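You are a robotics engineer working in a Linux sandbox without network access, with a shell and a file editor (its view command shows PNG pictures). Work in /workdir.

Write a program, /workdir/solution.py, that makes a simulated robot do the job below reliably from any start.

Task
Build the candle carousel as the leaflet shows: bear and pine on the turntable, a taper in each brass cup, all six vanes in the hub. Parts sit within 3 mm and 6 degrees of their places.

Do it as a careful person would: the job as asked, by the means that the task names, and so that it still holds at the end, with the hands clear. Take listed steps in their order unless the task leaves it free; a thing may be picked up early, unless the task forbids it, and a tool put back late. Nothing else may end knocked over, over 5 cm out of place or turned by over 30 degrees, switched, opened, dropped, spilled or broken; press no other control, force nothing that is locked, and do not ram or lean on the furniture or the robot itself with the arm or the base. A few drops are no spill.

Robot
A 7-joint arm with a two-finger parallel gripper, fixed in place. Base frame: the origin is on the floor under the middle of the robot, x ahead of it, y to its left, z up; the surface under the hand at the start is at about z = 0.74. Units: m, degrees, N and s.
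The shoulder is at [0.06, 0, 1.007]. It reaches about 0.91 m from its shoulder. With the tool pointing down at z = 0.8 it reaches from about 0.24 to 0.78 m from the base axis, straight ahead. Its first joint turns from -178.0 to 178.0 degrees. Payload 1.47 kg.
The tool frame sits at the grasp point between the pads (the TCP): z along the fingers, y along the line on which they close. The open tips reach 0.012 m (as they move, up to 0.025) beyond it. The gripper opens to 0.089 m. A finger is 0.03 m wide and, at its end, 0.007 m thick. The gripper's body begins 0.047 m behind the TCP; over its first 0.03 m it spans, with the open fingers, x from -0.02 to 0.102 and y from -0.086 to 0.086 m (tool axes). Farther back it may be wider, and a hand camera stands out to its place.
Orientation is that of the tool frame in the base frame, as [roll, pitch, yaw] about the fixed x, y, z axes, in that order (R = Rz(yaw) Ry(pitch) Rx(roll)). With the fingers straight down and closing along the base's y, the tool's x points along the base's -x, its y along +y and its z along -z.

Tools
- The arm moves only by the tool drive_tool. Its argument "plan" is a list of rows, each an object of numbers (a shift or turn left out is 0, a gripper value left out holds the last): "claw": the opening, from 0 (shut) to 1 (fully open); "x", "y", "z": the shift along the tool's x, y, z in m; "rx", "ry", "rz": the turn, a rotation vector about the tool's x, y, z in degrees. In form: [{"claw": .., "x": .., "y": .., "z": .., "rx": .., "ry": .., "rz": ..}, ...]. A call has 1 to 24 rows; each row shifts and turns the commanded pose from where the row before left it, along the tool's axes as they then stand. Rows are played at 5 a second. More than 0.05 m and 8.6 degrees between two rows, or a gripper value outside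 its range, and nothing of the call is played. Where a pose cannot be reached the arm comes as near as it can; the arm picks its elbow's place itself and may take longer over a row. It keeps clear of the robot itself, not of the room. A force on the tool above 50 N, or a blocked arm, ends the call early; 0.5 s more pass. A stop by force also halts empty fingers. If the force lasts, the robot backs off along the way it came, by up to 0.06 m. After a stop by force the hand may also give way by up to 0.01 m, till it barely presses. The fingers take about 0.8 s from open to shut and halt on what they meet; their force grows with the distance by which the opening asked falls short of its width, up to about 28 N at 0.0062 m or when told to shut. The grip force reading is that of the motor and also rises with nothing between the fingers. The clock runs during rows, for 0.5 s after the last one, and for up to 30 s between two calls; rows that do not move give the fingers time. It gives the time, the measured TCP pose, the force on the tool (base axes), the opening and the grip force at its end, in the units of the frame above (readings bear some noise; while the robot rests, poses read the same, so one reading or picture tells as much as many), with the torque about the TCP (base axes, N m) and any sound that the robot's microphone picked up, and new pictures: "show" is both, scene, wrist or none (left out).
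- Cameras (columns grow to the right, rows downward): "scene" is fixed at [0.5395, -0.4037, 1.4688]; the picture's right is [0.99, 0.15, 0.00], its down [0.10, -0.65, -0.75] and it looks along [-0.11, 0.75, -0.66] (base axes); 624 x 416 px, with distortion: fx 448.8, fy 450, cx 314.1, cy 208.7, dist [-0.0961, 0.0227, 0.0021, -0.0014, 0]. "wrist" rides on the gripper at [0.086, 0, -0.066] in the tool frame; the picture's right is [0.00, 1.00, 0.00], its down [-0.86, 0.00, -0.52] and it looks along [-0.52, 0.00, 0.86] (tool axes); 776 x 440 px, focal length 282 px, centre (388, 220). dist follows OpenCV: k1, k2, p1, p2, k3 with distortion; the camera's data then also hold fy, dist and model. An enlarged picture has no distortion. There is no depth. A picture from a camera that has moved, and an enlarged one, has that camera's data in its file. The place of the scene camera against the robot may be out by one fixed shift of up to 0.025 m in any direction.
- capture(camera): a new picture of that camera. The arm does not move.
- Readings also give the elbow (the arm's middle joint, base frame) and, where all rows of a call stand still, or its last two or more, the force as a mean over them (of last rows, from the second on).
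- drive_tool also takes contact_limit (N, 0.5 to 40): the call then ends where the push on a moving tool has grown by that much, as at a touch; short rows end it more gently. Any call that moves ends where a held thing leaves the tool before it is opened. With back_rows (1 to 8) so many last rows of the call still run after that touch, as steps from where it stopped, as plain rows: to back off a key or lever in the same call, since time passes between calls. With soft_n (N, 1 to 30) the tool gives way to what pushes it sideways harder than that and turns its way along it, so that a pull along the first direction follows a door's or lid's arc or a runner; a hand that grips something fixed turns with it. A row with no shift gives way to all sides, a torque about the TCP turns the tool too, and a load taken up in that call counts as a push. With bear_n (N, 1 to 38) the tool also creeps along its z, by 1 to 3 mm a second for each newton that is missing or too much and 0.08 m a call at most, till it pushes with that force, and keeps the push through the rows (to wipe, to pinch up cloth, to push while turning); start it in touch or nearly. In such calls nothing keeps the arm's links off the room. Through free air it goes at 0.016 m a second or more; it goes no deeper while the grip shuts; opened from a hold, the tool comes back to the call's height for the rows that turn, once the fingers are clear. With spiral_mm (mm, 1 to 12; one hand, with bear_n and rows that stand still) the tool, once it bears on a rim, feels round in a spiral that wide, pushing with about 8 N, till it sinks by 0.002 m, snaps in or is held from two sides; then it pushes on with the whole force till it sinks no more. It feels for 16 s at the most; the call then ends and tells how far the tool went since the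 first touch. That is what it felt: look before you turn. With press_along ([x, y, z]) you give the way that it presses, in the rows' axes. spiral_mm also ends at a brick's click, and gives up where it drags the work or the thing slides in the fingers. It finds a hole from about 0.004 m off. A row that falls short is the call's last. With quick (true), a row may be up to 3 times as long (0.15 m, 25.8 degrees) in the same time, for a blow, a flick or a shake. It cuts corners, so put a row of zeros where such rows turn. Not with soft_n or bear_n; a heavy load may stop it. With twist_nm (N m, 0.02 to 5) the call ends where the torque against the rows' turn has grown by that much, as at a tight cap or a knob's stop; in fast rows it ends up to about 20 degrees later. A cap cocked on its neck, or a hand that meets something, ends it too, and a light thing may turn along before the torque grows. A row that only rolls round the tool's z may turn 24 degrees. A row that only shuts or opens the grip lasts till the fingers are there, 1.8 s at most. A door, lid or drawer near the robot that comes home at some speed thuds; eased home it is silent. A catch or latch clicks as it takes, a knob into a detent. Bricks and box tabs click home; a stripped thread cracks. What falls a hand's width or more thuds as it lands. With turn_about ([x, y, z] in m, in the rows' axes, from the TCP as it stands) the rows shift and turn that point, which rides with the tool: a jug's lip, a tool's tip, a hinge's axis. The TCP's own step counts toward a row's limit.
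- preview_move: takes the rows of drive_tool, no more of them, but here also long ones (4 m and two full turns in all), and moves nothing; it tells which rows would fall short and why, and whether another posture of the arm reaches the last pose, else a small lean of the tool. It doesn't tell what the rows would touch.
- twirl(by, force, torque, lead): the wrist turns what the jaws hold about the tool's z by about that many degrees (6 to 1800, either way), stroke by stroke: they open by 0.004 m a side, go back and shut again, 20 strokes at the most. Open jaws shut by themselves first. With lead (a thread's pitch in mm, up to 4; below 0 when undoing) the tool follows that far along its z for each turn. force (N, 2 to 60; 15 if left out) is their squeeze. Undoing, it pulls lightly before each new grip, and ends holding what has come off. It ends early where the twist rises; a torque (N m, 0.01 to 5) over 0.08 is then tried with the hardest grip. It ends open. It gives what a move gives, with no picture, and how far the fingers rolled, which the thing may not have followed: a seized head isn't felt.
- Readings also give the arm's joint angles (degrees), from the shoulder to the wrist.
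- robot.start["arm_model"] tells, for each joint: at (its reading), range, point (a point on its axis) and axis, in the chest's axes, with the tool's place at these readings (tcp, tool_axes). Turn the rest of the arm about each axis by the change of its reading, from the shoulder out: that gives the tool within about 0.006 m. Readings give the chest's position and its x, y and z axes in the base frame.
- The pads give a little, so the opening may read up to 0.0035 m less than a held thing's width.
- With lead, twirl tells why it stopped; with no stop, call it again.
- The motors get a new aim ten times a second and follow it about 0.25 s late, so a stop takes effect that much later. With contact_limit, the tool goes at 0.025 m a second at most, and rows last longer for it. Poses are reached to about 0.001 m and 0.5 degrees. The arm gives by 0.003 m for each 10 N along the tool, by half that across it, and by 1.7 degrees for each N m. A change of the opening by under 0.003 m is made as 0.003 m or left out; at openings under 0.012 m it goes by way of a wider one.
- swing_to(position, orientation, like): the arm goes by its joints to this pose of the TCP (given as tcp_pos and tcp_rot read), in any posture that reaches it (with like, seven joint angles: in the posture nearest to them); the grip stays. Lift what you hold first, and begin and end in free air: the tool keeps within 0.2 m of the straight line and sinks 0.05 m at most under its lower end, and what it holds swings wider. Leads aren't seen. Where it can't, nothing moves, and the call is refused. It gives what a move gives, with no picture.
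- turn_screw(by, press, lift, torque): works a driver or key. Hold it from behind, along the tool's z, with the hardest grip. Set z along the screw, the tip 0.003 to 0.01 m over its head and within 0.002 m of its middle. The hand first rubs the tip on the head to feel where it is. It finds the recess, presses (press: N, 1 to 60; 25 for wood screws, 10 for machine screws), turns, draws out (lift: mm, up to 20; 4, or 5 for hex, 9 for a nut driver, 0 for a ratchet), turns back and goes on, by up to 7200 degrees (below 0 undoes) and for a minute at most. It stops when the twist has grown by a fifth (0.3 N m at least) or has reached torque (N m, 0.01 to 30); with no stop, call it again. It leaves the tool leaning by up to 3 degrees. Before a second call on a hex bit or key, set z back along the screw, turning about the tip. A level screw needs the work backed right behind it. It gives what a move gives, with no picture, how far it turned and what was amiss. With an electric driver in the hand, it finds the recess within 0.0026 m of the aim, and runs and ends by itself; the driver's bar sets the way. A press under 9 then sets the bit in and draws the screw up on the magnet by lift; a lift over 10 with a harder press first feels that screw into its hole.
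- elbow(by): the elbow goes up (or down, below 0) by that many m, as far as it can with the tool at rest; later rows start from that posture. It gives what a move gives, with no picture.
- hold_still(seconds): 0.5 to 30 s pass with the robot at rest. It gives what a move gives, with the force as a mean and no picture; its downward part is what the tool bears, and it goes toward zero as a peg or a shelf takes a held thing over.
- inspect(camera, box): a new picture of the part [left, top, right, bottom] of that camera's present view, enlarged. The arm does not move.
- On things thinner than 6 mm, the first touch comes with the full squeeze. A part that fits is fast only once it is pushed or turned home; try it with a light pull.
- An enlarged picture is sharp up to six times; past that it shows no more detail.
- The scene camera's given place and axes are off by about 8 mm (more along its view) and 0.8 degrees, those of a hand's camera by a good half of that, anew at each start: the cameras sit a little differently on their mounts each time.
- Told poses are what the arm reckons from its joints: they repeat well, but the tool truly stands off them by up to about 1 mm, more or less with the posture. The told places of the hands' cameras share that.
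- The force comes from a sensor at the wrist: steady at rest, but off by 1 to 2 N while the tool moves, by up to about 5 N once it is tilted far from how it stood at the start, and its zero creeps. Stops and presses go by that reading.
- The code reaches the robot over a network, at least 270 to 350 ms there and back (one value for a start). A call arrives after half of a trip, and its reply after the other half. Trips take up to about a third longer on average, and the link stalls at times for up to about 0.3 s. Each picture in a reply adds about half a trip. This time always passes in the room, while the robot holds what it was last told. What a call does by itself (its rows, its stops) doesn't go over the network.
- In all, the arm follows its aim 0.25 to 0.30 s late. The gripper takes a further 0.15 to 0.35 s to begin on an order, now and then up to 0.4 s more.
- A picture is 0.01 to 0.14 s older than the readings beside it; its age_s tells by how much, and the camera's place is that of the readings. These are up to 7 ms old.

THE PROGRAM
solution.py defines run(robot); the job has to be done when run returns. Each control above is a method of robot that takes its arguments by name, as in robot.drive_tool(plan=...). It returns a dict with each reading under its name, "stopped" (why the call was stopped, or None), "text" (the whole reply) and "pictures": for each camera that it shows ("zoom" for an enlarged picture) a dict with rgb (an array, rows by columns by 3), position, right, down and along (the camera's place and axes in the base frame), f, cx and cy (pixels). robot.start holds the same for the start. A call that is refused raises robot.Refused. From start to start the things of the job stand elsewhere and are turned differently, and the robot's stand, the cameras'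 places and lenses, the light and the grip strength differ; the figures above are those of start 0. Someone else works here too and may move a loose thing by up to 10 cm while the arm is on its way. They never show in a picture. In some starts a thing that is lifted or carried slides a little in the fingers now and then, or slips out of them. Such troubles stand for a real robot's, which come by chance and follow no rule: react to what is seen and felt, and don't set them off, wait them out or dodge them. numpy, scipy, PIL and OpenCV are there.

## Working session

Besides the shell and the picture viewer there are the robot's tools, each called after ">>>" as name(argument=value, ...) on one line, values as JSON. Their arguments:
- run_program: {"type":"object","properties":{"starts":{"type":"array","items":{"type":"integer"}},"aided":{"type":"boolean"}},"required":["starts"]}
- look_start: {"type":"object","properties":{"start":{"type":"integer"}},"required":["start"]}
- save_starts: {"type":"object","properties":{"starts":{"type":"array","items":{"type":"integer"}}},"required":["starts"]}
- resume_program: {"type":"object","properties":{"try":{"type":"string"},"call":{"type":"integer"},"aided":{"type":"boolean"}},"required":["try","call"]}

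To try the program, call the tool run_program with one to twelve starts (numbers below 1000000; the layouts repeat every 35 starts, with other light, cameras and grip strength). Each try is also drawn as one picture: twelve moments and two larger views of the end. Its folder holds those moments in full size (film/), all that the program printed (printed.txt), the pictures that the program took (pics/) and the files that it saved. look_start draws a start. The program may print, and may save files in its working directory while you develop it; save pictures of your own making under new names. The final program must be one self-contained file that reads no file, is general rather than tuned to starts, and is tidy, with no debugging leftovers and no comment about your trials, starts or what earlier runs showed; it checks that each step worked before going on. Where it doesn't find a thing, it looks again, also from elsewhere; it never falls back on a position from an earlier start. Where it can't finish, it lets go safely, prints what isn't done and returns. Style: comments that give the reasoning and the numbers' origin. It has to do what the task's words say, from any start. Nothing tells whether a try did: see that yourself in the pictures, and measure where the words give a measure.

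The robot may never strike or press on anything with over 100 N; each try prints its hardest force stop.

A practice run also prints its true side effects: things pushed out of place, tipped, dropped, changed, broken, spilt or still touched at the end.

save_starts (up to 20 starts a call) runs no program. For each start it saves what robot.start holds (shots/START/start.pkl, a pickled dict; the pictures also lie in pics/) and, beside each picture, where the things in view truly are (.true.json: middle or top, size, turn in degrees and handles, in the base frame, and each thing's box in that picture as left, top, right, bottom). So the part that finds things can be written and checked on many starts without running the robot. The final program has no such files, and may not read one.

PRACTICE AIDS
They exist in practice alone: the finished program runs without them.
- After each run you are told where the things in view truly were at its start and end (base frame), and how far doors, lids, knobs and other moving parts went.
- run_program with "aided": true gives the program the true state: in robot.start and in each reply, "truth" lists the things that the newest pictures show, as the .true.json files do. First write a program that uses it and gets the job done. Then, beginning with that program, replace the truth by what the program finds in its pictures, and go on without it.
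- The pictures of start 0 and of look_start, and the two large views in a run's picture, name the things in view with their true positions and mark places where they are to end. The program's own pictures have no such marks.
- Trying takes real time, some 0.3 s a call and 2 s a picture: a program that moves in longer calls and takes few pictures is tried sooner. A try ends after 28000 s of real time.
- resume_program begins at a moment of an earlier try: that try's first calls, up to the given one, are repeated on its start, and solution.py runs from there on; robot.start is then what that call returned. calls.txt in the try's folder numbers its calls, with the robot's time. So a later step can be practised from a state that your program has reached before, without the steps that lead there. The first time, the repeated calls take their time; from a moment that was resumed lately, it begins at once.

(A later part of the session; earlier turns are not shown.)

```bash
cd /workdir && cat src/40_arm.py src/70_planning.py
```

```text
# ---------------------------------------------------------------------------
# The hand and the arm
# ---------------------------------------------------------------------------

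FULL_OPENING = 0.089
# The hand camera in the tool frame, as given with the robot (it looks 31 degrees inward).
MOUNT = shift(0.0865, 0, -0.0663) @ rot("y", -31.1) @ rot("z", 90)
# The mast of the robot's stand, from the shoulder; the arm's links stop 0.11 m short of it.
MAST, MAST_GAP = np.array([-0.16, 0.14]), 0.11


def fingertip(opening):
    """How far the tips stand beyond the TCP: 12 mm when open, swinging on 55 mm links."""
    return 0.012 + np.sqrt(0.055 ** 2 - (opening / 2 - 0.009) ** 2) - 0.042


def hand_boxes(opening):
    """Boxes (low corner, high corner) round the half of the hand with y >= 0."""
    y, z = opening / 2 / MM, fingertip(opening) / MM
    return MM * np.array([
        [(-15, y, z - 40), (15, y + 7, z)],                     # pad
        [(-9, y, z - 52), (9, y + 13, z - 8)],                  # plate behind it
        [(-14, y, z - 52), (14, y + 20, z - 35)],               # its hinge
        [(-16, 0, -47), (16, y + 32, z - 46)],                  # links, widening upward
        [(-16, 0, -105), (16, min(y + 53, 87), z - 54)],
        [(-20, 0, -80), (20, 52, -47)],                         # housing
        [(-28, 0, -152), (28, 52, -77)],
        [(-50, 0, -125), (0, 20, -83)],                         # connector
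        [(75, 0, -94), (114, 14, -55)],                         # camera
        [(0, 0, -160), (100, 20, -85)],                         # its bracket
        [(-46, 0, -290), (46, 46, -150)]])                      # wrist


def box_clearance(boxes, points):
    """Distance from the boxes, mirrored in y, to each point (tool frame); below 0 within."""
    folded = np.c_[points[:, 0], np.abs(points[:, 1]), points[:, 2]][:, None]
    low = np.where(boxes[:, 0] == 0, -1, boxes[:, 0]) * (0, 1, 0) + boxes[:, 0] * (1, 0, 1)
    outside = np.maximum(low - folded, folded - boxes[:, 1])
    return (np.sqrt((np.maximum(outside, 0) ** 2).sum(2)) + np.minimum(outside.max(2), 0)).min(1)


def box_corners(boxes):
    """Eight corners of each box and of its mirror image."""
    pick = np.array(list(itertools.product((0, 1), repeat=3)))
    corners = boxes[:, pick, np.arange(3)]
    return np.r_[corners, corners * (1, -1, 1)]


def pointing_down(yaw, tilt=0.0):
    """Tool axes with x towards `yaw` and the fingers tilted from straight down towards it."""
    return rot("z", yaw) @ rot("x", 180) @ rot("y", tilt)


class Kinematics:
    """The arm's chain from robot.start, for many postures at once (radians)."""

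    def __init__(self, start):
        model, chest = start["arm_model"], np.array(start["chest position"])
        self.zero, self.limits = np.radians(model["at"]), np.radians(model["range"])
        self.points, self.axes = model["point"] + chest, unit(np.array(model["axis"]))
        self.tool = pose(Rotation.from_matrix(np.transpose(model["tool_axes"])).as_matrix(),
                         model["tcp"] + chest)
        self.shoulder = self.points[1]
        # Narrower than the joints allow: leaning back, the elbow meets the stand's mast; the arm
        # is straight with joint 4 near 22 and folded at 170; a forearm rolled far is near a flip.
        self.limits[1, 0] = np.radians(-27)
        self.limits[2:5] = np.radians([(-55, 55), (27, 168), (-88, 88)])

    def forward(self, q):
        """Tool poses, and a point on and the direction of each joint's axis."""
        R, t = np.tile(np.eye(3), (len(q), 1, 1)), np.zeros((len(q), 3))
        points, axes = np.zeros((2, len(q), 7, 3))
        for j in range(7):
            points[:, j], axes[:, j] = R @ self.points[j] + t, R @ self.axes[j]
            R = R @ Rotation.from_rotvec(np.outer(q[:, j] - self.zero[j], self.axes[j])).as_matrix()
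            t = points[:, j] - R @ self.points[j]
        T = np.tile(np.eye(4), (len(q), 1, 1))
        T[:, :3, :3], T[:, :3, 3] = R, t
        return T @ self.tool, points, axes

    def inverse(self, poses, seed=None):
        """Elbow-up postures for the poses, and the room left to the nearest limit (degrees;
        2 mm from the mast count as one)."""
        poses = np.reshape(poses, (-1, 4, 4))
        if seed is None:
            wrist = poses[:, :3, 3] - 0.25 * poses[:, :3, 2] - self.shoulder
            q = np.tile(np.radians([0, 25, 0, 85, 0, 60, 0]), (len(poses), 1))
            q[:, 0] = np.arctan2(wrist[:, 1], wrist[:, 0])
            left = np.swapaxes(self.forward(q)[0], 1, 2)[:, :3, :3] @ poses[:, :3, :3]
            q[:, 6] = np.arctan2(left[:, 1, 0] - left[:, 0, 1], left[:, 0, 0] + left[:, 1, 1])
        else:
            q = np.array(seed, float) * np.ones((len(poses), 1))
        # A faint pull keeps the elbow upright (joint 3) and the forearm unrolled (joint 5), and a
        # stronger one keeps joint 1 from turning the upper arm towards the mast.
        pull, farthest = np.array([0, 0, 2e-4, 0, 2e-5, 0, 0]), np.radians(95) * np.eye(7)[0]
        for step in range(24):
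            T, points, axes = self.forward(q)
            miss = np.c_[poses[:, :3, 3] - T[:, :3, 3],
                         0.2 * turn_vector(poses[:, :3, :3] @ np.swapaxes(T[:, :3, :3], 1, 2))]
            J = np.concatenate([np.cross(axes, T[:, None, :3, 3] - points), 0.2 * axes], 2)
            weight = (pull + 1e-3 * (q > farthest) * (farthest > 0)) * (step < 18)
            change = np.linalg.solve(J @ np.swapaxes(J, 1, 2) + (weight + 1e-4)[:, None] * np.eye(7),
                                     J @ miss[..., None] - (weight * (q - farthest))[..., None])[..., 0]
            q += change / np.maximum(1, np.abs(change).max(1) / 0.4)[:, None]
            q[:, 3] = np.maximum(q[:, 3], np.radians(23))
        if seed is None:
            q[:, 6] = wrap(q[:, 6], 2 * np.pi)
        room = np.degrees(np.minimum(q - self.limits[:, 0], self.limits[:, 1] - q)).min(1)
        links = np.concatenate([np.linspace(points[:, j], points[:, j + 2], 8) for j in (1, 3)])
        apart = np.linalg.norm(links[..., :2] - self.shoulder[:2] - MAST, axis=2).min(0)
        room = np.minimum(room, (apart - MAST_GAP) / (2 * MM))
        # With joints 2 and 6 both near 0 the arm is singular, and rows throw it about.
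        room = np.minimum(room, np.degrees(np.hypot(q[:, 1], q[:, 5])) - 15)
        return q, np.where(np.linalg.norm(miss, axis=1) < MM, room, -99)

    def link_spheres(self, q):
        """Centres of 60 mm spheres that cover the forearm and the wrist."""
        points = self.forward(q)[1]
        share = np.linspace(0, 1, 7)[:, None]
        forearm = points[:, None, 3] * (1 - share) + points[:, None, 5] * share
        return np.concatenate([forearm, points[:, None, 5:7].mean(2)], 1)


def between(A, B, step=0.04):
    """Poses along the straight line from A (left out) to B, within a row's limits."""
    distance, angle = gap(A, B)
    count = int(max(1, np.ceil(distance / step), np.ceil(angle / 8)))
    change = np.r_[B[:3, 3] - A[:3, 3], turn_vector(B[:3, :3] @ A[:3, :3].T)]
    return [nudge(A, change * (k + 1) / count) for k in range(count)]


class Arm:
    """Moves the tool. Rows count from the commanded pose, so that is tracked as `aim`.

    The tool stands off its told pose by up to 1 mm, with the posture. Each picture tells
    where it is by the camera's reckoning, and `error` carries that on to the moves nearby.
    """

    def __init__(self, robot):
        self.robot, self.chain = robot, Kinematics(robot.start)
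        self.load, self.error = None, np.eye(4)
        self.note(robot.start)
        self.aim = self.pose

    def note(self, reply):
        self.pose = pose(Rotation.from_euler("xyz", reply["tcp_rot"], degrees=True).as_matrix(),
                         reply["tcp_pos"]) @ self.error
        self.joints, self.opening = np.radians(reply["joint angles"]), reply["width"]
        return reply["stopped"]

    def correct(self, tool):
        change = inv(self.pose) @ tool
        self.pose, self.aim, self.error = tool, self.aim @ change, self.error @ change

    def follow(self, poses, **options):
        """Play the poses as rows. Tells whether a touch ended them early."""
        poses = [T for A, B in zip([self.aim, *poses], poses) for T in between(A, B, 0.045)]
        for first in range(0, len(poses), 24):
            batch, rows = poses[first:first + 24], []
            for A, B in zip([self.aim, *batch], batch):
                step = inv(A) @ B
                values = np.r_[step[:3, 3], np.degrees(turn_vector(step[:3, :3]))]
                rows.append(dict(zip(("x", "y", "z", "rx", "ry", "rz"), values.tolist())))
            stopped = self.note(self.robot.drive_tool(plan=rows, **options))
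            if stopped:
                # The aim stays on the rows' line, as far along it as the tool got.
                line = [T for A, B in zip([self.aim, *batch], batch) for T in between(A, B, MM / 4)]
                batch = [min(line, key=lambda T: np.dot(gap(T, self.pose), (1, 0.002)))]
            if self.arrive(batch[-1], stopped, "contact_limit" in options):
                return True
        return False

    def arrive(self, aim, stopped, feeling=False):
        """Take stock after a move. Beyond the joints' dead band (1 mm, 0.5 degrees) the
        reading is trusted over the tracked aim, whose small errors add up on long ways."""
        distance, angle = gap(aim, self.pose)
        self.aim = pose((self.pose if angle > 0.8 else aim)[:3, :3],
                        (self.pose if distance > 1.5 * MM else aim)[:3, 3])
        if self.load and ("left" in str(stopped) or self.opening < 3 * MM):
            name, self.load = self.load.kind.name, None
            raise Setback(f"the {name} slipped out of the fingers")
        if (stopped and not feeling) or distance > 12 * MM or angle > 4:
            raise Setback(f"the arm fell short: {stopped or 'out of reach'}")
        return bool(stopped)

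    def move(self, goal, step=0.04, **options):
        return self.follow(between(self.aim, goal, step) + [goal], **options)

    def settle(self, goal):
        """Come closer over or under the goal than the joints' dead band allows in one move."""
        self.move(goal, 4 * MM)
        for _ in range(3):
            miss = goal[:3, 3] - self.pose[:3, 3]
            if np.hypot(*miss[:2]) < 0.35 * MM:
                break
            self.move(shift(*miss[:2]) @ self.aim)

    def swing(self, goal, joints):
        """Go by the joints, which also undoes the elbow's drift; by rows if that is refused."""
        angles = Rotation.from_matrix(goal[:3, :3]).as_euler("xyz", degrees=True)
        try:
            reply = self.robot.swing_to(position=goal[:3, 3].tolist(), orientation=angles.tolist(),
                                        like=np.degrees(joints).tolist())
        except self.robot.Refused:
            way = self.chain.forward(np.linspace(self.joints, joints, 12)[1:-1])[0]
            self.follow([*way, goal])
        else:
            self.error = np.eye(4)
            self.arrive(goal, self.note(reply))

    def grip(self, opening):
        """Open or shut the fingers; the second row gives them time to come to rest."""
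        claw = float(np.clip(opening / FULL_OPENING, 0, 1))
        self.note(self.robot.drive_tool(plan=[{"claw": claw}, {"claw": claw}]))

    def wait(self):
        """Stand still for a moment, to learn whether the load is still there."""
        self.arrive(self.aim, self.note(self.robot.hold_still(seconds=0.5)))


# ---------------------------------------------------------------------------
# Grasps, and room for the hand
# ---------------------------------------------------------------------------

GAP = 4 * MM        # between an open pad and the part: the looks are good to about 1 mm
STANDOFF = 45 * MM  # how far the hand stands back from a grasp, along its fingers
# Added to the hand's boxes when planning; the fingers are measured closely, the body roughly.
PADDING = MM * np.array([0, 0.5, 1.5, 2, 2, 2, 5, 6, 6, 6, 10])[:, None, None] * [[-1], [1]]

# tool is the tool's pose in the part's frame; a grasp that is not firm only serves to move a
# part to where it can be taken better.
Grasp = collections.namedtuple("Grasp", "tool width cost firm")
DOWNWARD = rot("x", 180)


def padded_boxes(opening):
    boxes = hand_boxes(opening)
    return np.where(boxes == 0, 0, boxes + PADDING)


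def pinches(centre, frames, width, pitches, depths, sides=(0,), cost=0.0, firm=True):
    """Grasps that close along each frame's y on a point of the part (mm).

    The fingers come along the frame's z, pitched about y. depths tell how far their tips go
    past the point, the best first, and sides how far it lies off the middle of the pads.
    """
    for frame, pitch, depth, side in itertools.product(frames, pitches, depths, sides):
        tool = (shift(*np.array(centre) * MM) @ frame @ rot("y", pitch)
                @ shift(side * MM, 0, depth * MM - fingertip(width * MM)))
        yield Grasp(tool, width * MM, cost + 0.08 * (depths[0] - depth) + 0.04 * abs(side), firm)


def both_ways(frame=DOWNWARD):
    return [frame, frame @ rot("z", 180)]


def fan(*angles):
    return sorted({sign * angle for angle in angles for sign in (1, -1)}, key=abs)


def vane_grasps():
    # With the peg towards the camera, it and its socket are seen as it goes in.
    for frame, cost in zip(both_ways(), (1.5, 0.0)):
        for roll in fan(0, 8, 16, 24, 32, 44, 56, 66):
            # The pads turn the shank flat from 10 degrees off; beyond, it jams on its corners.
            width = 7.8 * np.cos(np.radians(roll)) + 12 * abs(np.sin(np.radians(roll)))
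            for x in (20, 24, 14):
                yield from pinches((x, 0, 6), [rot("x", roll) @ frame], width, fan(0, 8, 16, 28, 42),
                                   (3.5, 2, 0.5), cost=cost + abs(roll) / 12 + abs(20 - x) / 30,
                                   firm=abs(roll) < 10)
    for roll in fan(90, 100):
        yield from pinches((21, 0, 6), both_ways(rot("x", roll)), 12 + (abs(roll) > 90), fan(0, 20),
                           (3, 1.5), cost=2, firm=False)
    yield from pinches((0, 0, -7.5), both_ways(rot("z", 90)), 8, fan(0, 20, 40, 60), (5, 2),
                       (0, 7, -7), cost=3, firm=False)


def squared(tool, opening):
    """The hold on a vane's shank once the pads have shut. The opening tells whether they have turned
    it flat on its sides (7.8 mm) or on its top and bottom (11.7 mm)."""
    roll = wrap(np.degrees(np.arctan2(tool[2, 1], tool[1, 1])), 180)
    flat = 0 if opening < 8.5 * MM else np.copysign(90, roll) if opening < 12.2 * MM and abs(roll) > 50 else roll
    return shift(z=6 * MM) @ rot("x", flat - roll) @ shift(z=-6 * MM) @ tool


def upright_grasps(kind):
    around, sides = [spin @ DOWNWARD for spin in spins(20, 360)], (0, 7, -7)
    if kind is TURNTABLE:
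        yield from pinches((0, 0, 143), around, 10, fan(0, 15, 30, 45), (6.5, 3), sides)
< truncated lines 292-452 >
...([0.75, 0.75, 0.5, 0.55, 0.3, 0.35, 0.15])


class Planner:
    def __init__(self, arm, scene):
        self.arm, self.chain, self.scene = arm, arm.chain, scene
        self.shunned = []  # tool poses at which something went wrong

    def bearing(self, point):
        """Azimuth and distance of a point from the shoulder."""
        x, y = point[:2] - self.chain.shoulder[:2]
        return np.degrees(np.arctan2(y, x)), np.hypot(x, y)

    def postures(self, tools):
        """Joints and costs for tool poses; fingers that point up or into the table are out."""
        joints, costs = np.zeros((len(tools), 7)), np.full(len(tools), np.inf)
        worth = (tools[:, 2, 2] < -0.1) & (tools[:, 2, 3] > TABLE - 0.02)
        if worth.any():
            joints[worth], room = self.chain.inverse(tools[worth])
            costs[worth] = posture_cost(joints[worth], room) + 0.5 * (1 + tools[worth, 2, 2])
        for T in self.shunned:
            # Within 30 mm and 25 degrees; a turn's matrix has the trace 1 + 2 cos(angle).
            costs += 3 * ((np.linalg.norm(tools[:, :3, 3] - T[:3, 3], axis=1) < 0.03)
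                          & ((tools[:, :3, :3] * T[:3, :3]).sum((1, 2)) > 2.81))
        return joints, costs

    def station_cost(self, space, tool, joints, grasp, rise, outward=0):
        """The cost of tight room around a grasp, and of the reach to the ends of its ways."""
        room = space.for_grasp(tool, grasp, rise, outward)
        if room < MM or space.for_points(self.chain.link_spheres(joints[None])[0], 0.06) < 0.01:
            return np.inf
        ends = [hover_over(tool)] + [raised(min(rise, up), outward) @ tool for up in (0.07, 0.11, 0.15)]
        costs = posture_cost(*self.chain.inverse(ends, joints))
        # Higher than 70 mm, the arm can go by its joints if it must.
        return tightness(room) + 0.5 * max(*costs[:2], min(costs.max(), 8))

    def transfer(self, part, choices, most=None, held=False):
        """The best of these (grasp, goals) to take the part with, and its best goal; only the `most`
        that promise best are tried. For a part that is held, only the goal's side counts."""
        space, grasps = Space(self.scene, part), [grasp for grasp, _ in choices]
        costs, held = np.array([grasp.cost for grasp in grasps]), held or part is self.arm.load
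        if grasps and not held:
            taking, cost = self.postures(part.pose @ np.array([grasp.tool for grasp in grasps]))
            costs = costs + cost

        @functools.lru_cache(None)
        def take_cost(k):
            return 0 if held else self.station_cost(space, part.pose @ grasps[k].tool, taking[k],
                                                    grasps[k], lift_height(part))

        promise = costs + [min((goal.cost for goal in goals), default=np.inf) for _, goals in choices]
        tried = (k for k in np.argsort(promise) if promise[k] < np.inf and not (most and take_cost(k) == np.inf))
        pairs = [(k, goal) for k in itertools.islice(tried, most) for goal in choices[k][1]]
        if not pairs:
            return NO_PLAN
        puts = np.array([goal.pose @ grasps[k].tool for k, goal in pairs])
        putting, cost = self.postures(puts)

        def extra(index):
            k, goal = pairs[index]
            if take_cost(k) == np.inf:
                return np.inf
            return take_cost(k) + self.station_cost(space, puts[index], putting[index], grasps[k],
                                                    goal.rise, goal.outward)

        index, cost = cheapest(cost + [costs[k] + goal.cost for k, goal in pairs], extra, 6000)
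        return NO_PLAN if index is None else Plan(cost, grasps[pairs[index][0]], pairs[index][1])

    def plan(self, part, to_seat=True):
        """Straight to a seat if that goes well, else to a place where the part is easier to take."""
        if part is self.arm.load:
            grasps = [part.grasp._replace(tool=inv(part.local), width=self.arm.opening, cost=0)]
        else:
            grasps = [grasp for grasp, _ in over_table(grasps_of(part.kind, lean(part.pose) > 45), part.pose)]
        seats = self.seat_goals(part.kind) if to_seat else []
        direct = self.transfer(part, [(grasp, seats) for grasp in grasps if grasp.firm])
        if direct.cost < DETOUR:
            return direct
        spots = functools.lru_cache(None)(lambda side: self.table_spots(part, side))
        relay = self.transfer(part, [(grasp, self.table_goals(part, grasp, spots)) for grasp in grasps], 80)
        return direct if direct.cost < relay.cost + DETOUR else relay._replace(cost=relay.cost + DETOUR)

    def seat_goals(self, kind):
        """The places that the next part of this kind may take, in each turn that it may have."""
        homes, base = self.scene.open_seats(kind), self.scene.one(BASE)
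        if kind is VANE:
            # As in the leaflet: every other socket first, so that the hub stays in balance.
            threes = [[home for home in homes if any(home[1] is seat for seat in SOCKETS[k::2])]
                      for k in (0, 1)]
            homes = next((three for three in threes if 0 < len(three) < 3), homes)
        top = max(thing.corners[:, 2].max() for thing in self.scene.family(base))
        step, goals = 30 if kind in (TURNTABLE, TAPER) else kind.period, []
        for (parent, seat), spin in itertools.product(homes, spins(step, 360)):
            T = parent.pose @ seat @ spin
            # With its rings to the arm's left and right, the turntable offers both alike.
            askew = wrap(heading(T) - self.bearing(T[:3, 3])[0] - 90, 180) * (kind is TURNTABLE)
            rise = max(top - apply(T, kind.nose)[2], kind.entry) + 0.025
            outward = unit((T - parent.pose)[:3, 3] * (1, 1, 0)) * (kind in (BEAR, PINE, TAPER))
            goals.append(Goal(T, rise, (askew / 40) ** 2, (parent, seat), spin, outward))
        return goals

    def free_spots(self, part, count=4):
        """Places well within the table, at an easy reach and far from other things."""
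        cloud = Space(self.scene, part).cloud
        x, y = np.meshgrid(*2 * [np.arange(-0.7, 0.7, 0.02)])
        reach, places = np.hypot(x, y).ravel(), np.c_[x.ravel(), y.ravel()] + self.chain.shoulder[:2]
        free = np.minimum(cKDTree(cloud[:, :2]).query(places)[0], -beyond(self.scene.outline, places))
        free -= np.linalg.norm((part.kind.shape.corners - part.kind.shape.centre)[:, :2], axis=1).max()
        worth = np.minimum(free, 0.07) - 2 * (reach - 0.45) ** 2
        worth[(free < 0.02) | (reach < 0.3) | (reach > 0.68)] = -np.inf
        spots = []
        while len(spots) < count and worth.max() > -np.inf:
            spots.append((places[worth.argmax()], 20 * (0.07 - worth.max())))
            worth[np.linalg.norm(places - spots[-1][0], axis=1) < 0.08] = -np.inf
        return spots

    def table_spots(self, part, side):
        """(frame, cost) on the bare table. Best are those that leave a part on this side turned so
        that the arm can take it on from there: to its seat, or else to a better side."""
        kind, rest = part.kind, part.kind.rests[side]
        grasps = [grasp._replace(cost=grasp.cost + cost)
                  for grasp, cost in over_table(grasps_of(kind, side > 0), shift(z=TABLE) @ rest)]
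        if side:
            onward = min(grasps, key=lambda grasp: grasp.cost + (landings(kind, grasp) or [(99,)])[0][0])
        else:
            seats = self.seat_goals(kind)
            onward = self.transfer(part, [(grasp, seats) for grasp in grasps if grasp.firm], held=True).grasp
        spots = [(shift(*place, TABLE) @ spin, cost) for place, cost in self.free_spots(part)
                 for spin in spins(30, 360)]
        onward, space = onward or grasps[0], Space(self.scene, part)
        tools = np.reshape([frame @ rest @ onward.tool for frame, _ in spots], (-1, 4, 4))
        later = [min(cost + self.station_cost(space, tool, joints, onward, 0.05), 10)
                 for tool, joints, cost in zip(tools, *self.postures(tools))]
        # To put it back as it lies would gain nothing.
        return [(frame, cost + min(more - min(later), 8) + 8 * alike(kind, frame @ rest, part.pose, 0.03, 20))
                for (frame, cost), more in zip(spots, later)]

    def table_goals(self, part, grasp, spots):
        ways = landings(part.kind, grasp)
        if part is self.arm.load:
            # As a last resort it is put down as it hangs, with the fingers just clear of the table.
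            hand = apply(self.arm.pose, box_corners(padded_boxes(opened(grasp))))
            lowest = min(hand[..., 2].min() - 3 * MM, part.corners[:, 2].min())
            ways.append((40, 0, shift(*-part.centre[:2], -lowest) @ part.pose))
        return [Goal(frame @ T, 0.05, cost + spot_cost) for cost, side, T in ways for frame, spot_cost in spots(side)]

    def view_point(self, points, things, distance, earlier, turned=False):
        """A tool pose and its joints from which the camera sees the points (of these things) from
        a new side or, with turned, with the hand turned anew."""
        centre, tools, sights = (points.min(0) + points.max(0)) / 2, [], []
        rays = unit(np.array([(0, 0, 1), (0, -0.4, 1), (0.45, -0.2, 1), (-0.45, -0.2, 1)]))
        for yaw, tilt, ray, back in itertools.product(range(-150, 151, 30), (-10, 10, 30, 50), rays,
                                                      (distance, distance + 0.08)):
            T = pointing_down(self.bearing(centre)[0] + yaw, tilt)
            sights.append((T @ MOUNT)[:3, :3] @ ray)
            tools.append(shift(*(centre - back * sights[-1] - (T @ MOUNT)[:3, 3])) @ T)
        tools, sights = np.array(tools), np.array(sights)
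        joints, costs = self.postures(tools)
        costs += 0.3 * np.abs(joints - self.arm.joints).max(1) + 2.5 * (1 + sights[:, 2])
        costs[1::2] += 1
        for view in earlier:
            apart = np.arccos(np.clip(sights @ unit(centre - view.camera[:3, 3]), -1, 1))
            costs += 3 * np.clip(1 - apart / np.radians(40), 0, 1)
            costs += 4 * turned * np.clip(tools[:, :3, 0] @ view.tool[:3, 0], 0, 1)
        space, bodies, load = Space(self.scene, swept=True), self.scene.bodies(*things), self.arm.load
        probes, hand = some(points, 30), hand_shape(round(self.arm.opening / MM))

        def extra(index):
            tool = tools[index]
            if self.room_at(space, joints[index:index + 1])[0] < 0.035:
                return np.inf
            own = [(hand, tool)] + ([(load.kind.shape, tool @ load.local)] if load else [])
            return 4 * hidden(probes, (tool @ MOUNT)[:3, 3], bodies + own).mean()

        index, _ = cheapest(costs, extra, 300)
        if index is None:
            raise Setback("there is no place to look from")
        return tools[index], joints[index]

    def room_at(self, space, joints):
        """The room for hand, forearm and load in each posture."""
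        rooms, load = [], self.arm.load
        for tool, links in zip(self.chain.forward(joints)[0], self.chain.link_spheres(joints)):
            rooms.append(min(space.for_hand(tool, self.arm.opening), space.for_points(links, 0.06)))
            if load:
                points = apply(tool @ load.local, some(load.kind.shape.cloud, 300))
                rooms[-1] = min(rooms[-1], space.for_points(points))
        return np.array(rooms)

    def above(self, joints, height):
        """A posture with the tool raised to that height, if it is lower: straight up or nearly
        where the reach allows that, else by leaning the whole arm back at the shoulder."""
        tool = self.chain.forward(joints[None])[0][0]
        if height < tool[2, 3] + 0.01:
            return []
        outward = unit((tool[:3, 3] - self.chain.shoulder) * (1, 1, 0))
        found, room = self.chain.inverse([shift(*(out * outward + (height - tool[2, 3]) * UP)) @ tool
                                          for out in (0, -0.03, 0.03, -0.06, 0.06)], joints)
        leaning = np.tile(joints, (60, 1))
        leaning[:, 1] = np.linspace(joints[1], self.chain.limits[1, 0], 60)
        leaning = leaning[self.chain.forward(leaning)[0][:, 2, 3] > height]
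        return [*found[room > 1], *leaning][:1]

    def safe_height(self, start, end):
        """The tool's height for passing over all that someone might have pushed into its way."""
        track, load = self.chain.forward(np.linspace(start, end, 12))[0], self.arm.load
        own = box_corners(hand_boxes(self.arm.opening)).reshape(-1, 3)
        own = np.r_[own, apply(load.local, load.kind.shape.corners)] if load else own
        # Within 0.2 m of the track: 0.1 for the push and 0.1 for the hand.
        near = cKDTree(track[:, :2, 3])
        tops = [thing.corners[:, 2].max() for thing in self.scene.things
                if thing.kind is not LEAFLET and near.query(thing.corners[:, :2])[0].min() < 0.2]
        return max(tops, default=TABLE) - (track[:, 2, :3] @ own.T).min() + 0.025

    def route(self, joints):
        """Postures to swing through: the lowest way up, over and down that is safe and keeps
        30 mm from everything, except near its ends. Low, since a part that slips falls least."""
        space, start = Space(self.scene, swept=True), self.arm.joints
        ends = self.chain.forward(np.array([start, joints]))[0][:, :3, 3]
        end_rooms = self.room_at(space, np.array([start, joints]))
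        best, most = None, -np.inf
        for height in self.safe_height(start, joints) + np.array([0, 0.05, 0.1, 0.16, 0.24, -0.06, -0.12]):
            way = [start, *self.above(start, height), *self.above(joints, height), joints]
            steps = np.vstack([np.linspace(a, b, 2 + int((np.abs(b - a) * SWEEP).max() / 0.02))
                               for a, b in zip(way, way[1:])])
            away = np.linalg.norm(self.chain.forward(steps)[0][:, None, :3, 3] - ends, axis=2)
            wanted = np.minimum((0.7 * end_rooms + 0.1 * away).min(1), 0.03)
            spare = (self.room_at(space, steps) - wanted).min()
            if spare > most:
                best, most = way, spare
            if spare > -MM:
                break
        if most < -0.012:
            raise Setback("there is no free way for the arm")
        # swing_to keeps near the straight line, so a wide arc goes in pieces of 45 degrees.
        return [q for a, b in zip(best, best[1:])
                for q in np.linspace(a, b, 2 + int(abs(b[0] - a[0]) / np.radians(45)))[1:]]

    def travel(self, goal, joints=None):
        """Swing to a tool pose; without joints, in the posture that the plans count on."""
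        if joints is None:
            (joints,), (room,) = self.chain.inverse(goal)
            if room < 0:
                raise Setback("the place is out of reach")
        way = self.route(joints)
        for q in way[:-1]:
            self.arm.swing(self.chain.forward(q[None])[0][0], q)
        self.arm.swing(goal, joints)
```

```bash
cd /workdir && sed -n 68,235p src/70_planning.py
```

```text
def upright_grasps(kind):
    around, sides = [spin @ DOWNWARD for spin in spins(20, 360)], (0, 7, -7)
    if kind is TURNTABLE:
        yield from pinches((0, 0, 143), around, 10, fan(0, 15, 30, 45), (6.5, 3), sides)
        yield from pinches((0, 0, 95), around, 18, fan(50, 65, 80), (10,), cost=1)
    elif kind in (BEAR, PINE):
        yield from pinches((-2, 0, 33) if kind is BEAR else (0, 0, 34), both_ways(), 8,
                           fan(0, 15, 30, 40, 50, 60), (10, 5), sides)
        # Far out the fingers have to lean outward, whichever way the figure faces.
        yield from (grasp._replace(cost=grasp.cost + 6) for grasp in fallen_grasps(kind))
    elif kind is TAPER:
        yield from pinches((0, 0, 60), around, 18, fan(0, 15, 30, 45, 60), (10, 5))
    else:
        yield from pinches((0, 0, 10), around, 56.4, fan(0, 15, 30, 45, 55, 65), (7, 3), sides)


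def fallen_grasps(kind):
    """Grasps about whose closing line a fallen part can be turned up again; a figure is taken by
    its widest points. So near the table, tilted pads can only use a corner."""
    around = [spin @ DOWNWARD for spin in spins(15, 360)]
    edgewise = both_ways(rot("z", 90) @ DOWNWARD)
    centre, frames, width = {TURNTABLE: ((0, 0, 80), around, 18), TAPER: ((0, 0, 60), around, 18),
                             BEAR: ((3.7, 0, 29), edgewise, 45.6), PINE: ((0, 0, 18.5), edgewise, 38),
                             HUB: ((0, 0, 9), around, 56.4)}[kind]
    pitches = fan(*range(30, 181 if kind is HUB else 106, 15))
    return pinches(centre, frames, width, pitches, (6, 2), (0, 10, -10), firm=kind is TAPER)


def opened(grasp):
    return grasp.width + 2 * GAP


def hover_over(tool):
    """Where the hand waits for a last look: back along its fingers, and above the part."""
    return shift(z=0.02) @ tool @ shift(z=-STANDOFF)


def raised(rise, outward):
    """A shift up a part's way: straight for the 30 mm near its seat, and from there 25 mm outward,
    which keeps the hand off the turntable's shaft and collar."""
    return shift(*(rise * UP + outward * np.clip((rise - 0.03) / 2, 0, 0.025)))


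@functools.lru_cache(None)
def grasps_of(kind, fallen=False):
    """The grasps in which the hand meets the part with its pads alone."""
    def blindness(grasp):
        """From 0 to 1 as the camera sees less than a fifth of the part's lowest 12 mm."""
        foot = some(kind.shape.cloud[kind.shape.cloud[:, 2] < kind.nose[2] + 12 * MM], 80)
        bodies = [(kind.shape, np.eye(4)), (hand_shape(round(grasp.width / MM)), grasp.tool)]
        return max(0, 1 - 5 * (~hidden(foot, (grasp.tool @ MOUNT)[:3, 3], bodies)).mean())

    def fits(grasp):
        points = apply(inv(grasp.tool), kind.shape.cloud)
        points = points[points[:, 2] < 0.03]
        return (box_clearance(hand_boxes(grasp.width + 2.4 * MM), points).min() > 0.6 * MM
                and box_clearance(padded_boxes(opened(grasp))[2:], points).min() > 2 * MM)
    grasps = vane_grasps() if kind is VANE else fallen_grasps(kind) if fallen else upright_grasps(kind)
    return [grasp._replace(cost=grasp.cost + (4 * blindness(grasp) if grasp.firm else 0))
            for grasp in grasps if fits(grasp)]


def tightness(room):
    """The cost of having so little room; under 1 mm is too little."""
    return 6 * max(0, 1 - room / (6 * MM)) ** 2 if room >= MM else np.inf


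def over_table(grasps, T):
    """For a part at T: the grasps that leave the hand room above the table, and what that costs."""
    lows = [apply(T @ grasp.tool, box_corners(padded_boxes(opened(grasp))))[..., 2].min() for grasp in grasps]
    return [(grasp, tightness(low - TABLE)) for grasp, low in zip(grasps, lows) if low - TABLE >= MM]


def landings(kind, grasp):
    """The best ways to set a part so held on a level surface: (cost, side, pose over the origin).

    Its usual side is best. To keep the hand off the surface, the part may be let go leaning
    so far that it still falls onto that side, or from up to 12 mm."""
    hand, ways = apply(grasp.tool, box_corners(padded_boxes(opened(grasp))).reshape(-1, 3)), []
    for (side, rest), angle in itertools.product(enumerate(kind.rests), range(0, kind.slack + 1, 9)):
        T = pose(turn(unit(np.cross((rest @ grasp.tool)[:3, 2], -UP)) * np.radians(angle))) @ rest
        lowest, upward = (apply(T, kind.shape.corners)[:, 2].min(), (T @ grasp.tool)[2, 2])
        drop = max(0, lowest - apply(T, hand)[:, 2].min() + 3 * MM)
        if drop < 12 * MM:
            ways.append((12 * side + angle / 15 + drop / (3 * MM) + 2 * (1 + upward), side,
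                         shift(*-apply(T, kind.shape.centre)[:2], drop - lowest) @ T))
    return sorted(ways, key=lambda way: way[0])[:2]


class Space:
    """The room that the table and the things on it leave; never told as more than 40 mm."""

    def __init__(self, scene, *but, swept=False):
        clouds = [thing.cloud for thing in scene.things if thing not in but] + scene.swept() * swept
        self.cloud = np.vstack([*clouds, scene.strangers, [(0, 0, 0)]])
        self.tree = cKDTree(self.cloud)

    def for_hand(self, tool, opening):
        boxes, room = padded_boxes(opening), 0.04
        points = (self.cloud - tool[:3, 3]) @ tool[:3, :3]
        points = points[(points[:, 2] < 0.07) & (np.abs(points[:, 1]) < 0.13)
                        & (np.abs(points[:, 0] - 0.03) < 0.13)]
        # A thinned cloud narrows the search down to the points that can be the nearest.
        for stride, slack in ((16, 0.012), (1, 0)):
            if len(points):
                distance = box_clearance(boxes, points[::stride])
                room = min(room, distance.min())
                points = points[np.repeat(distance < room + slack + 0.02, stride)[:len(points)]]
        return min(room, apply(tool, box_corners(boxes))[..., 2].min() - TABLE)

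    def for_points(self, points, radius=0.0):
        distance = self.tree.query(points, distance_upper_bound=radius + 0.04)[0].min()
        return min(distance - radius, points[:, 2].min() - radius - TABLE, 0.04)

    def for_grasp(self, tool, grasp, rise, outward):
        """The least room as the open hand comes or goes along its fingers, and as the shut one
        comes from above or goes up."""
        moves = [(tool @ shift(z=-back), opened(grasp)) for back in (0, 0.012, 0.027, STANDOFF)]
        moves += [(raised(up, outward) @ tool, grasp.width) for up in np.arange(0, rise + 0.01, 0.018)]
        room = 1.0
        for T, opening in moves:
            room = min(room, self.for_hand(T, opening))
            if room < MM:
                break
        return room


# ---------------------------------------------------------------------------
# Choosing grasps, view points and ways
# ---------------------------------------------------------------------------

def posture_cost(joints, room):
    """Low for postures well within the joints' ranges, with elbow and forearm upright."""
    cost = 3 * np.clip(1 - room / 20, 0, 1) ** 2 + 0.3 * (joints[:, 2] ** 2 + joints[:, 4] ** 2)
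    return np.where(room < 3, np.inf, cost)


def cheapest(costs, extra, patience):
    """The index for which costs + extra(index) is least, or None, and that sum. extra is never
    below 0 and takes long to work out, so the search ends once little is left to gain."""
    choice, least = None, np.inf
    for count, index in enumerate(np.argsort(costs)[:patience]):
        if costs[index] + count / 200 >= least:
            break
        total = costs[index] + extra(index)
        if total < least:
            choice, least = index, total
    return choice, least


def lift_height(part):
    """Enough to draw a part out of whatever holds it, and to clear the low things around."""
    return 0.04 + part.kind.entry * (not part.standing)


# Where a part is to go: its pose, how far above that the way down has to be free, what the
# choice costs and, unless it is the bare table: the (parent, seat), the part's spin in the seat,
# and the direction away from the shaft.
Goal = collections.namedtuple("Goal", "pose rise cost home spin outward", defaults=(None, None, 0))
Plan = collections.namedtuple("Plan", "cost grasp goal")
NO_PLAN = Plan(np.inf, None, None)
# The cost of putting a part down and taking it anew; a plain, roomy plan costs 1 or 2.
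DETOUR = 8
# How far (m) the farthest point of hand or load moves for a radian of each joint.
SWEEP = np.array([0.75, 0.75, 0.5, 0.55, 0.3, 0.35, 0.15])


class Planner:
```

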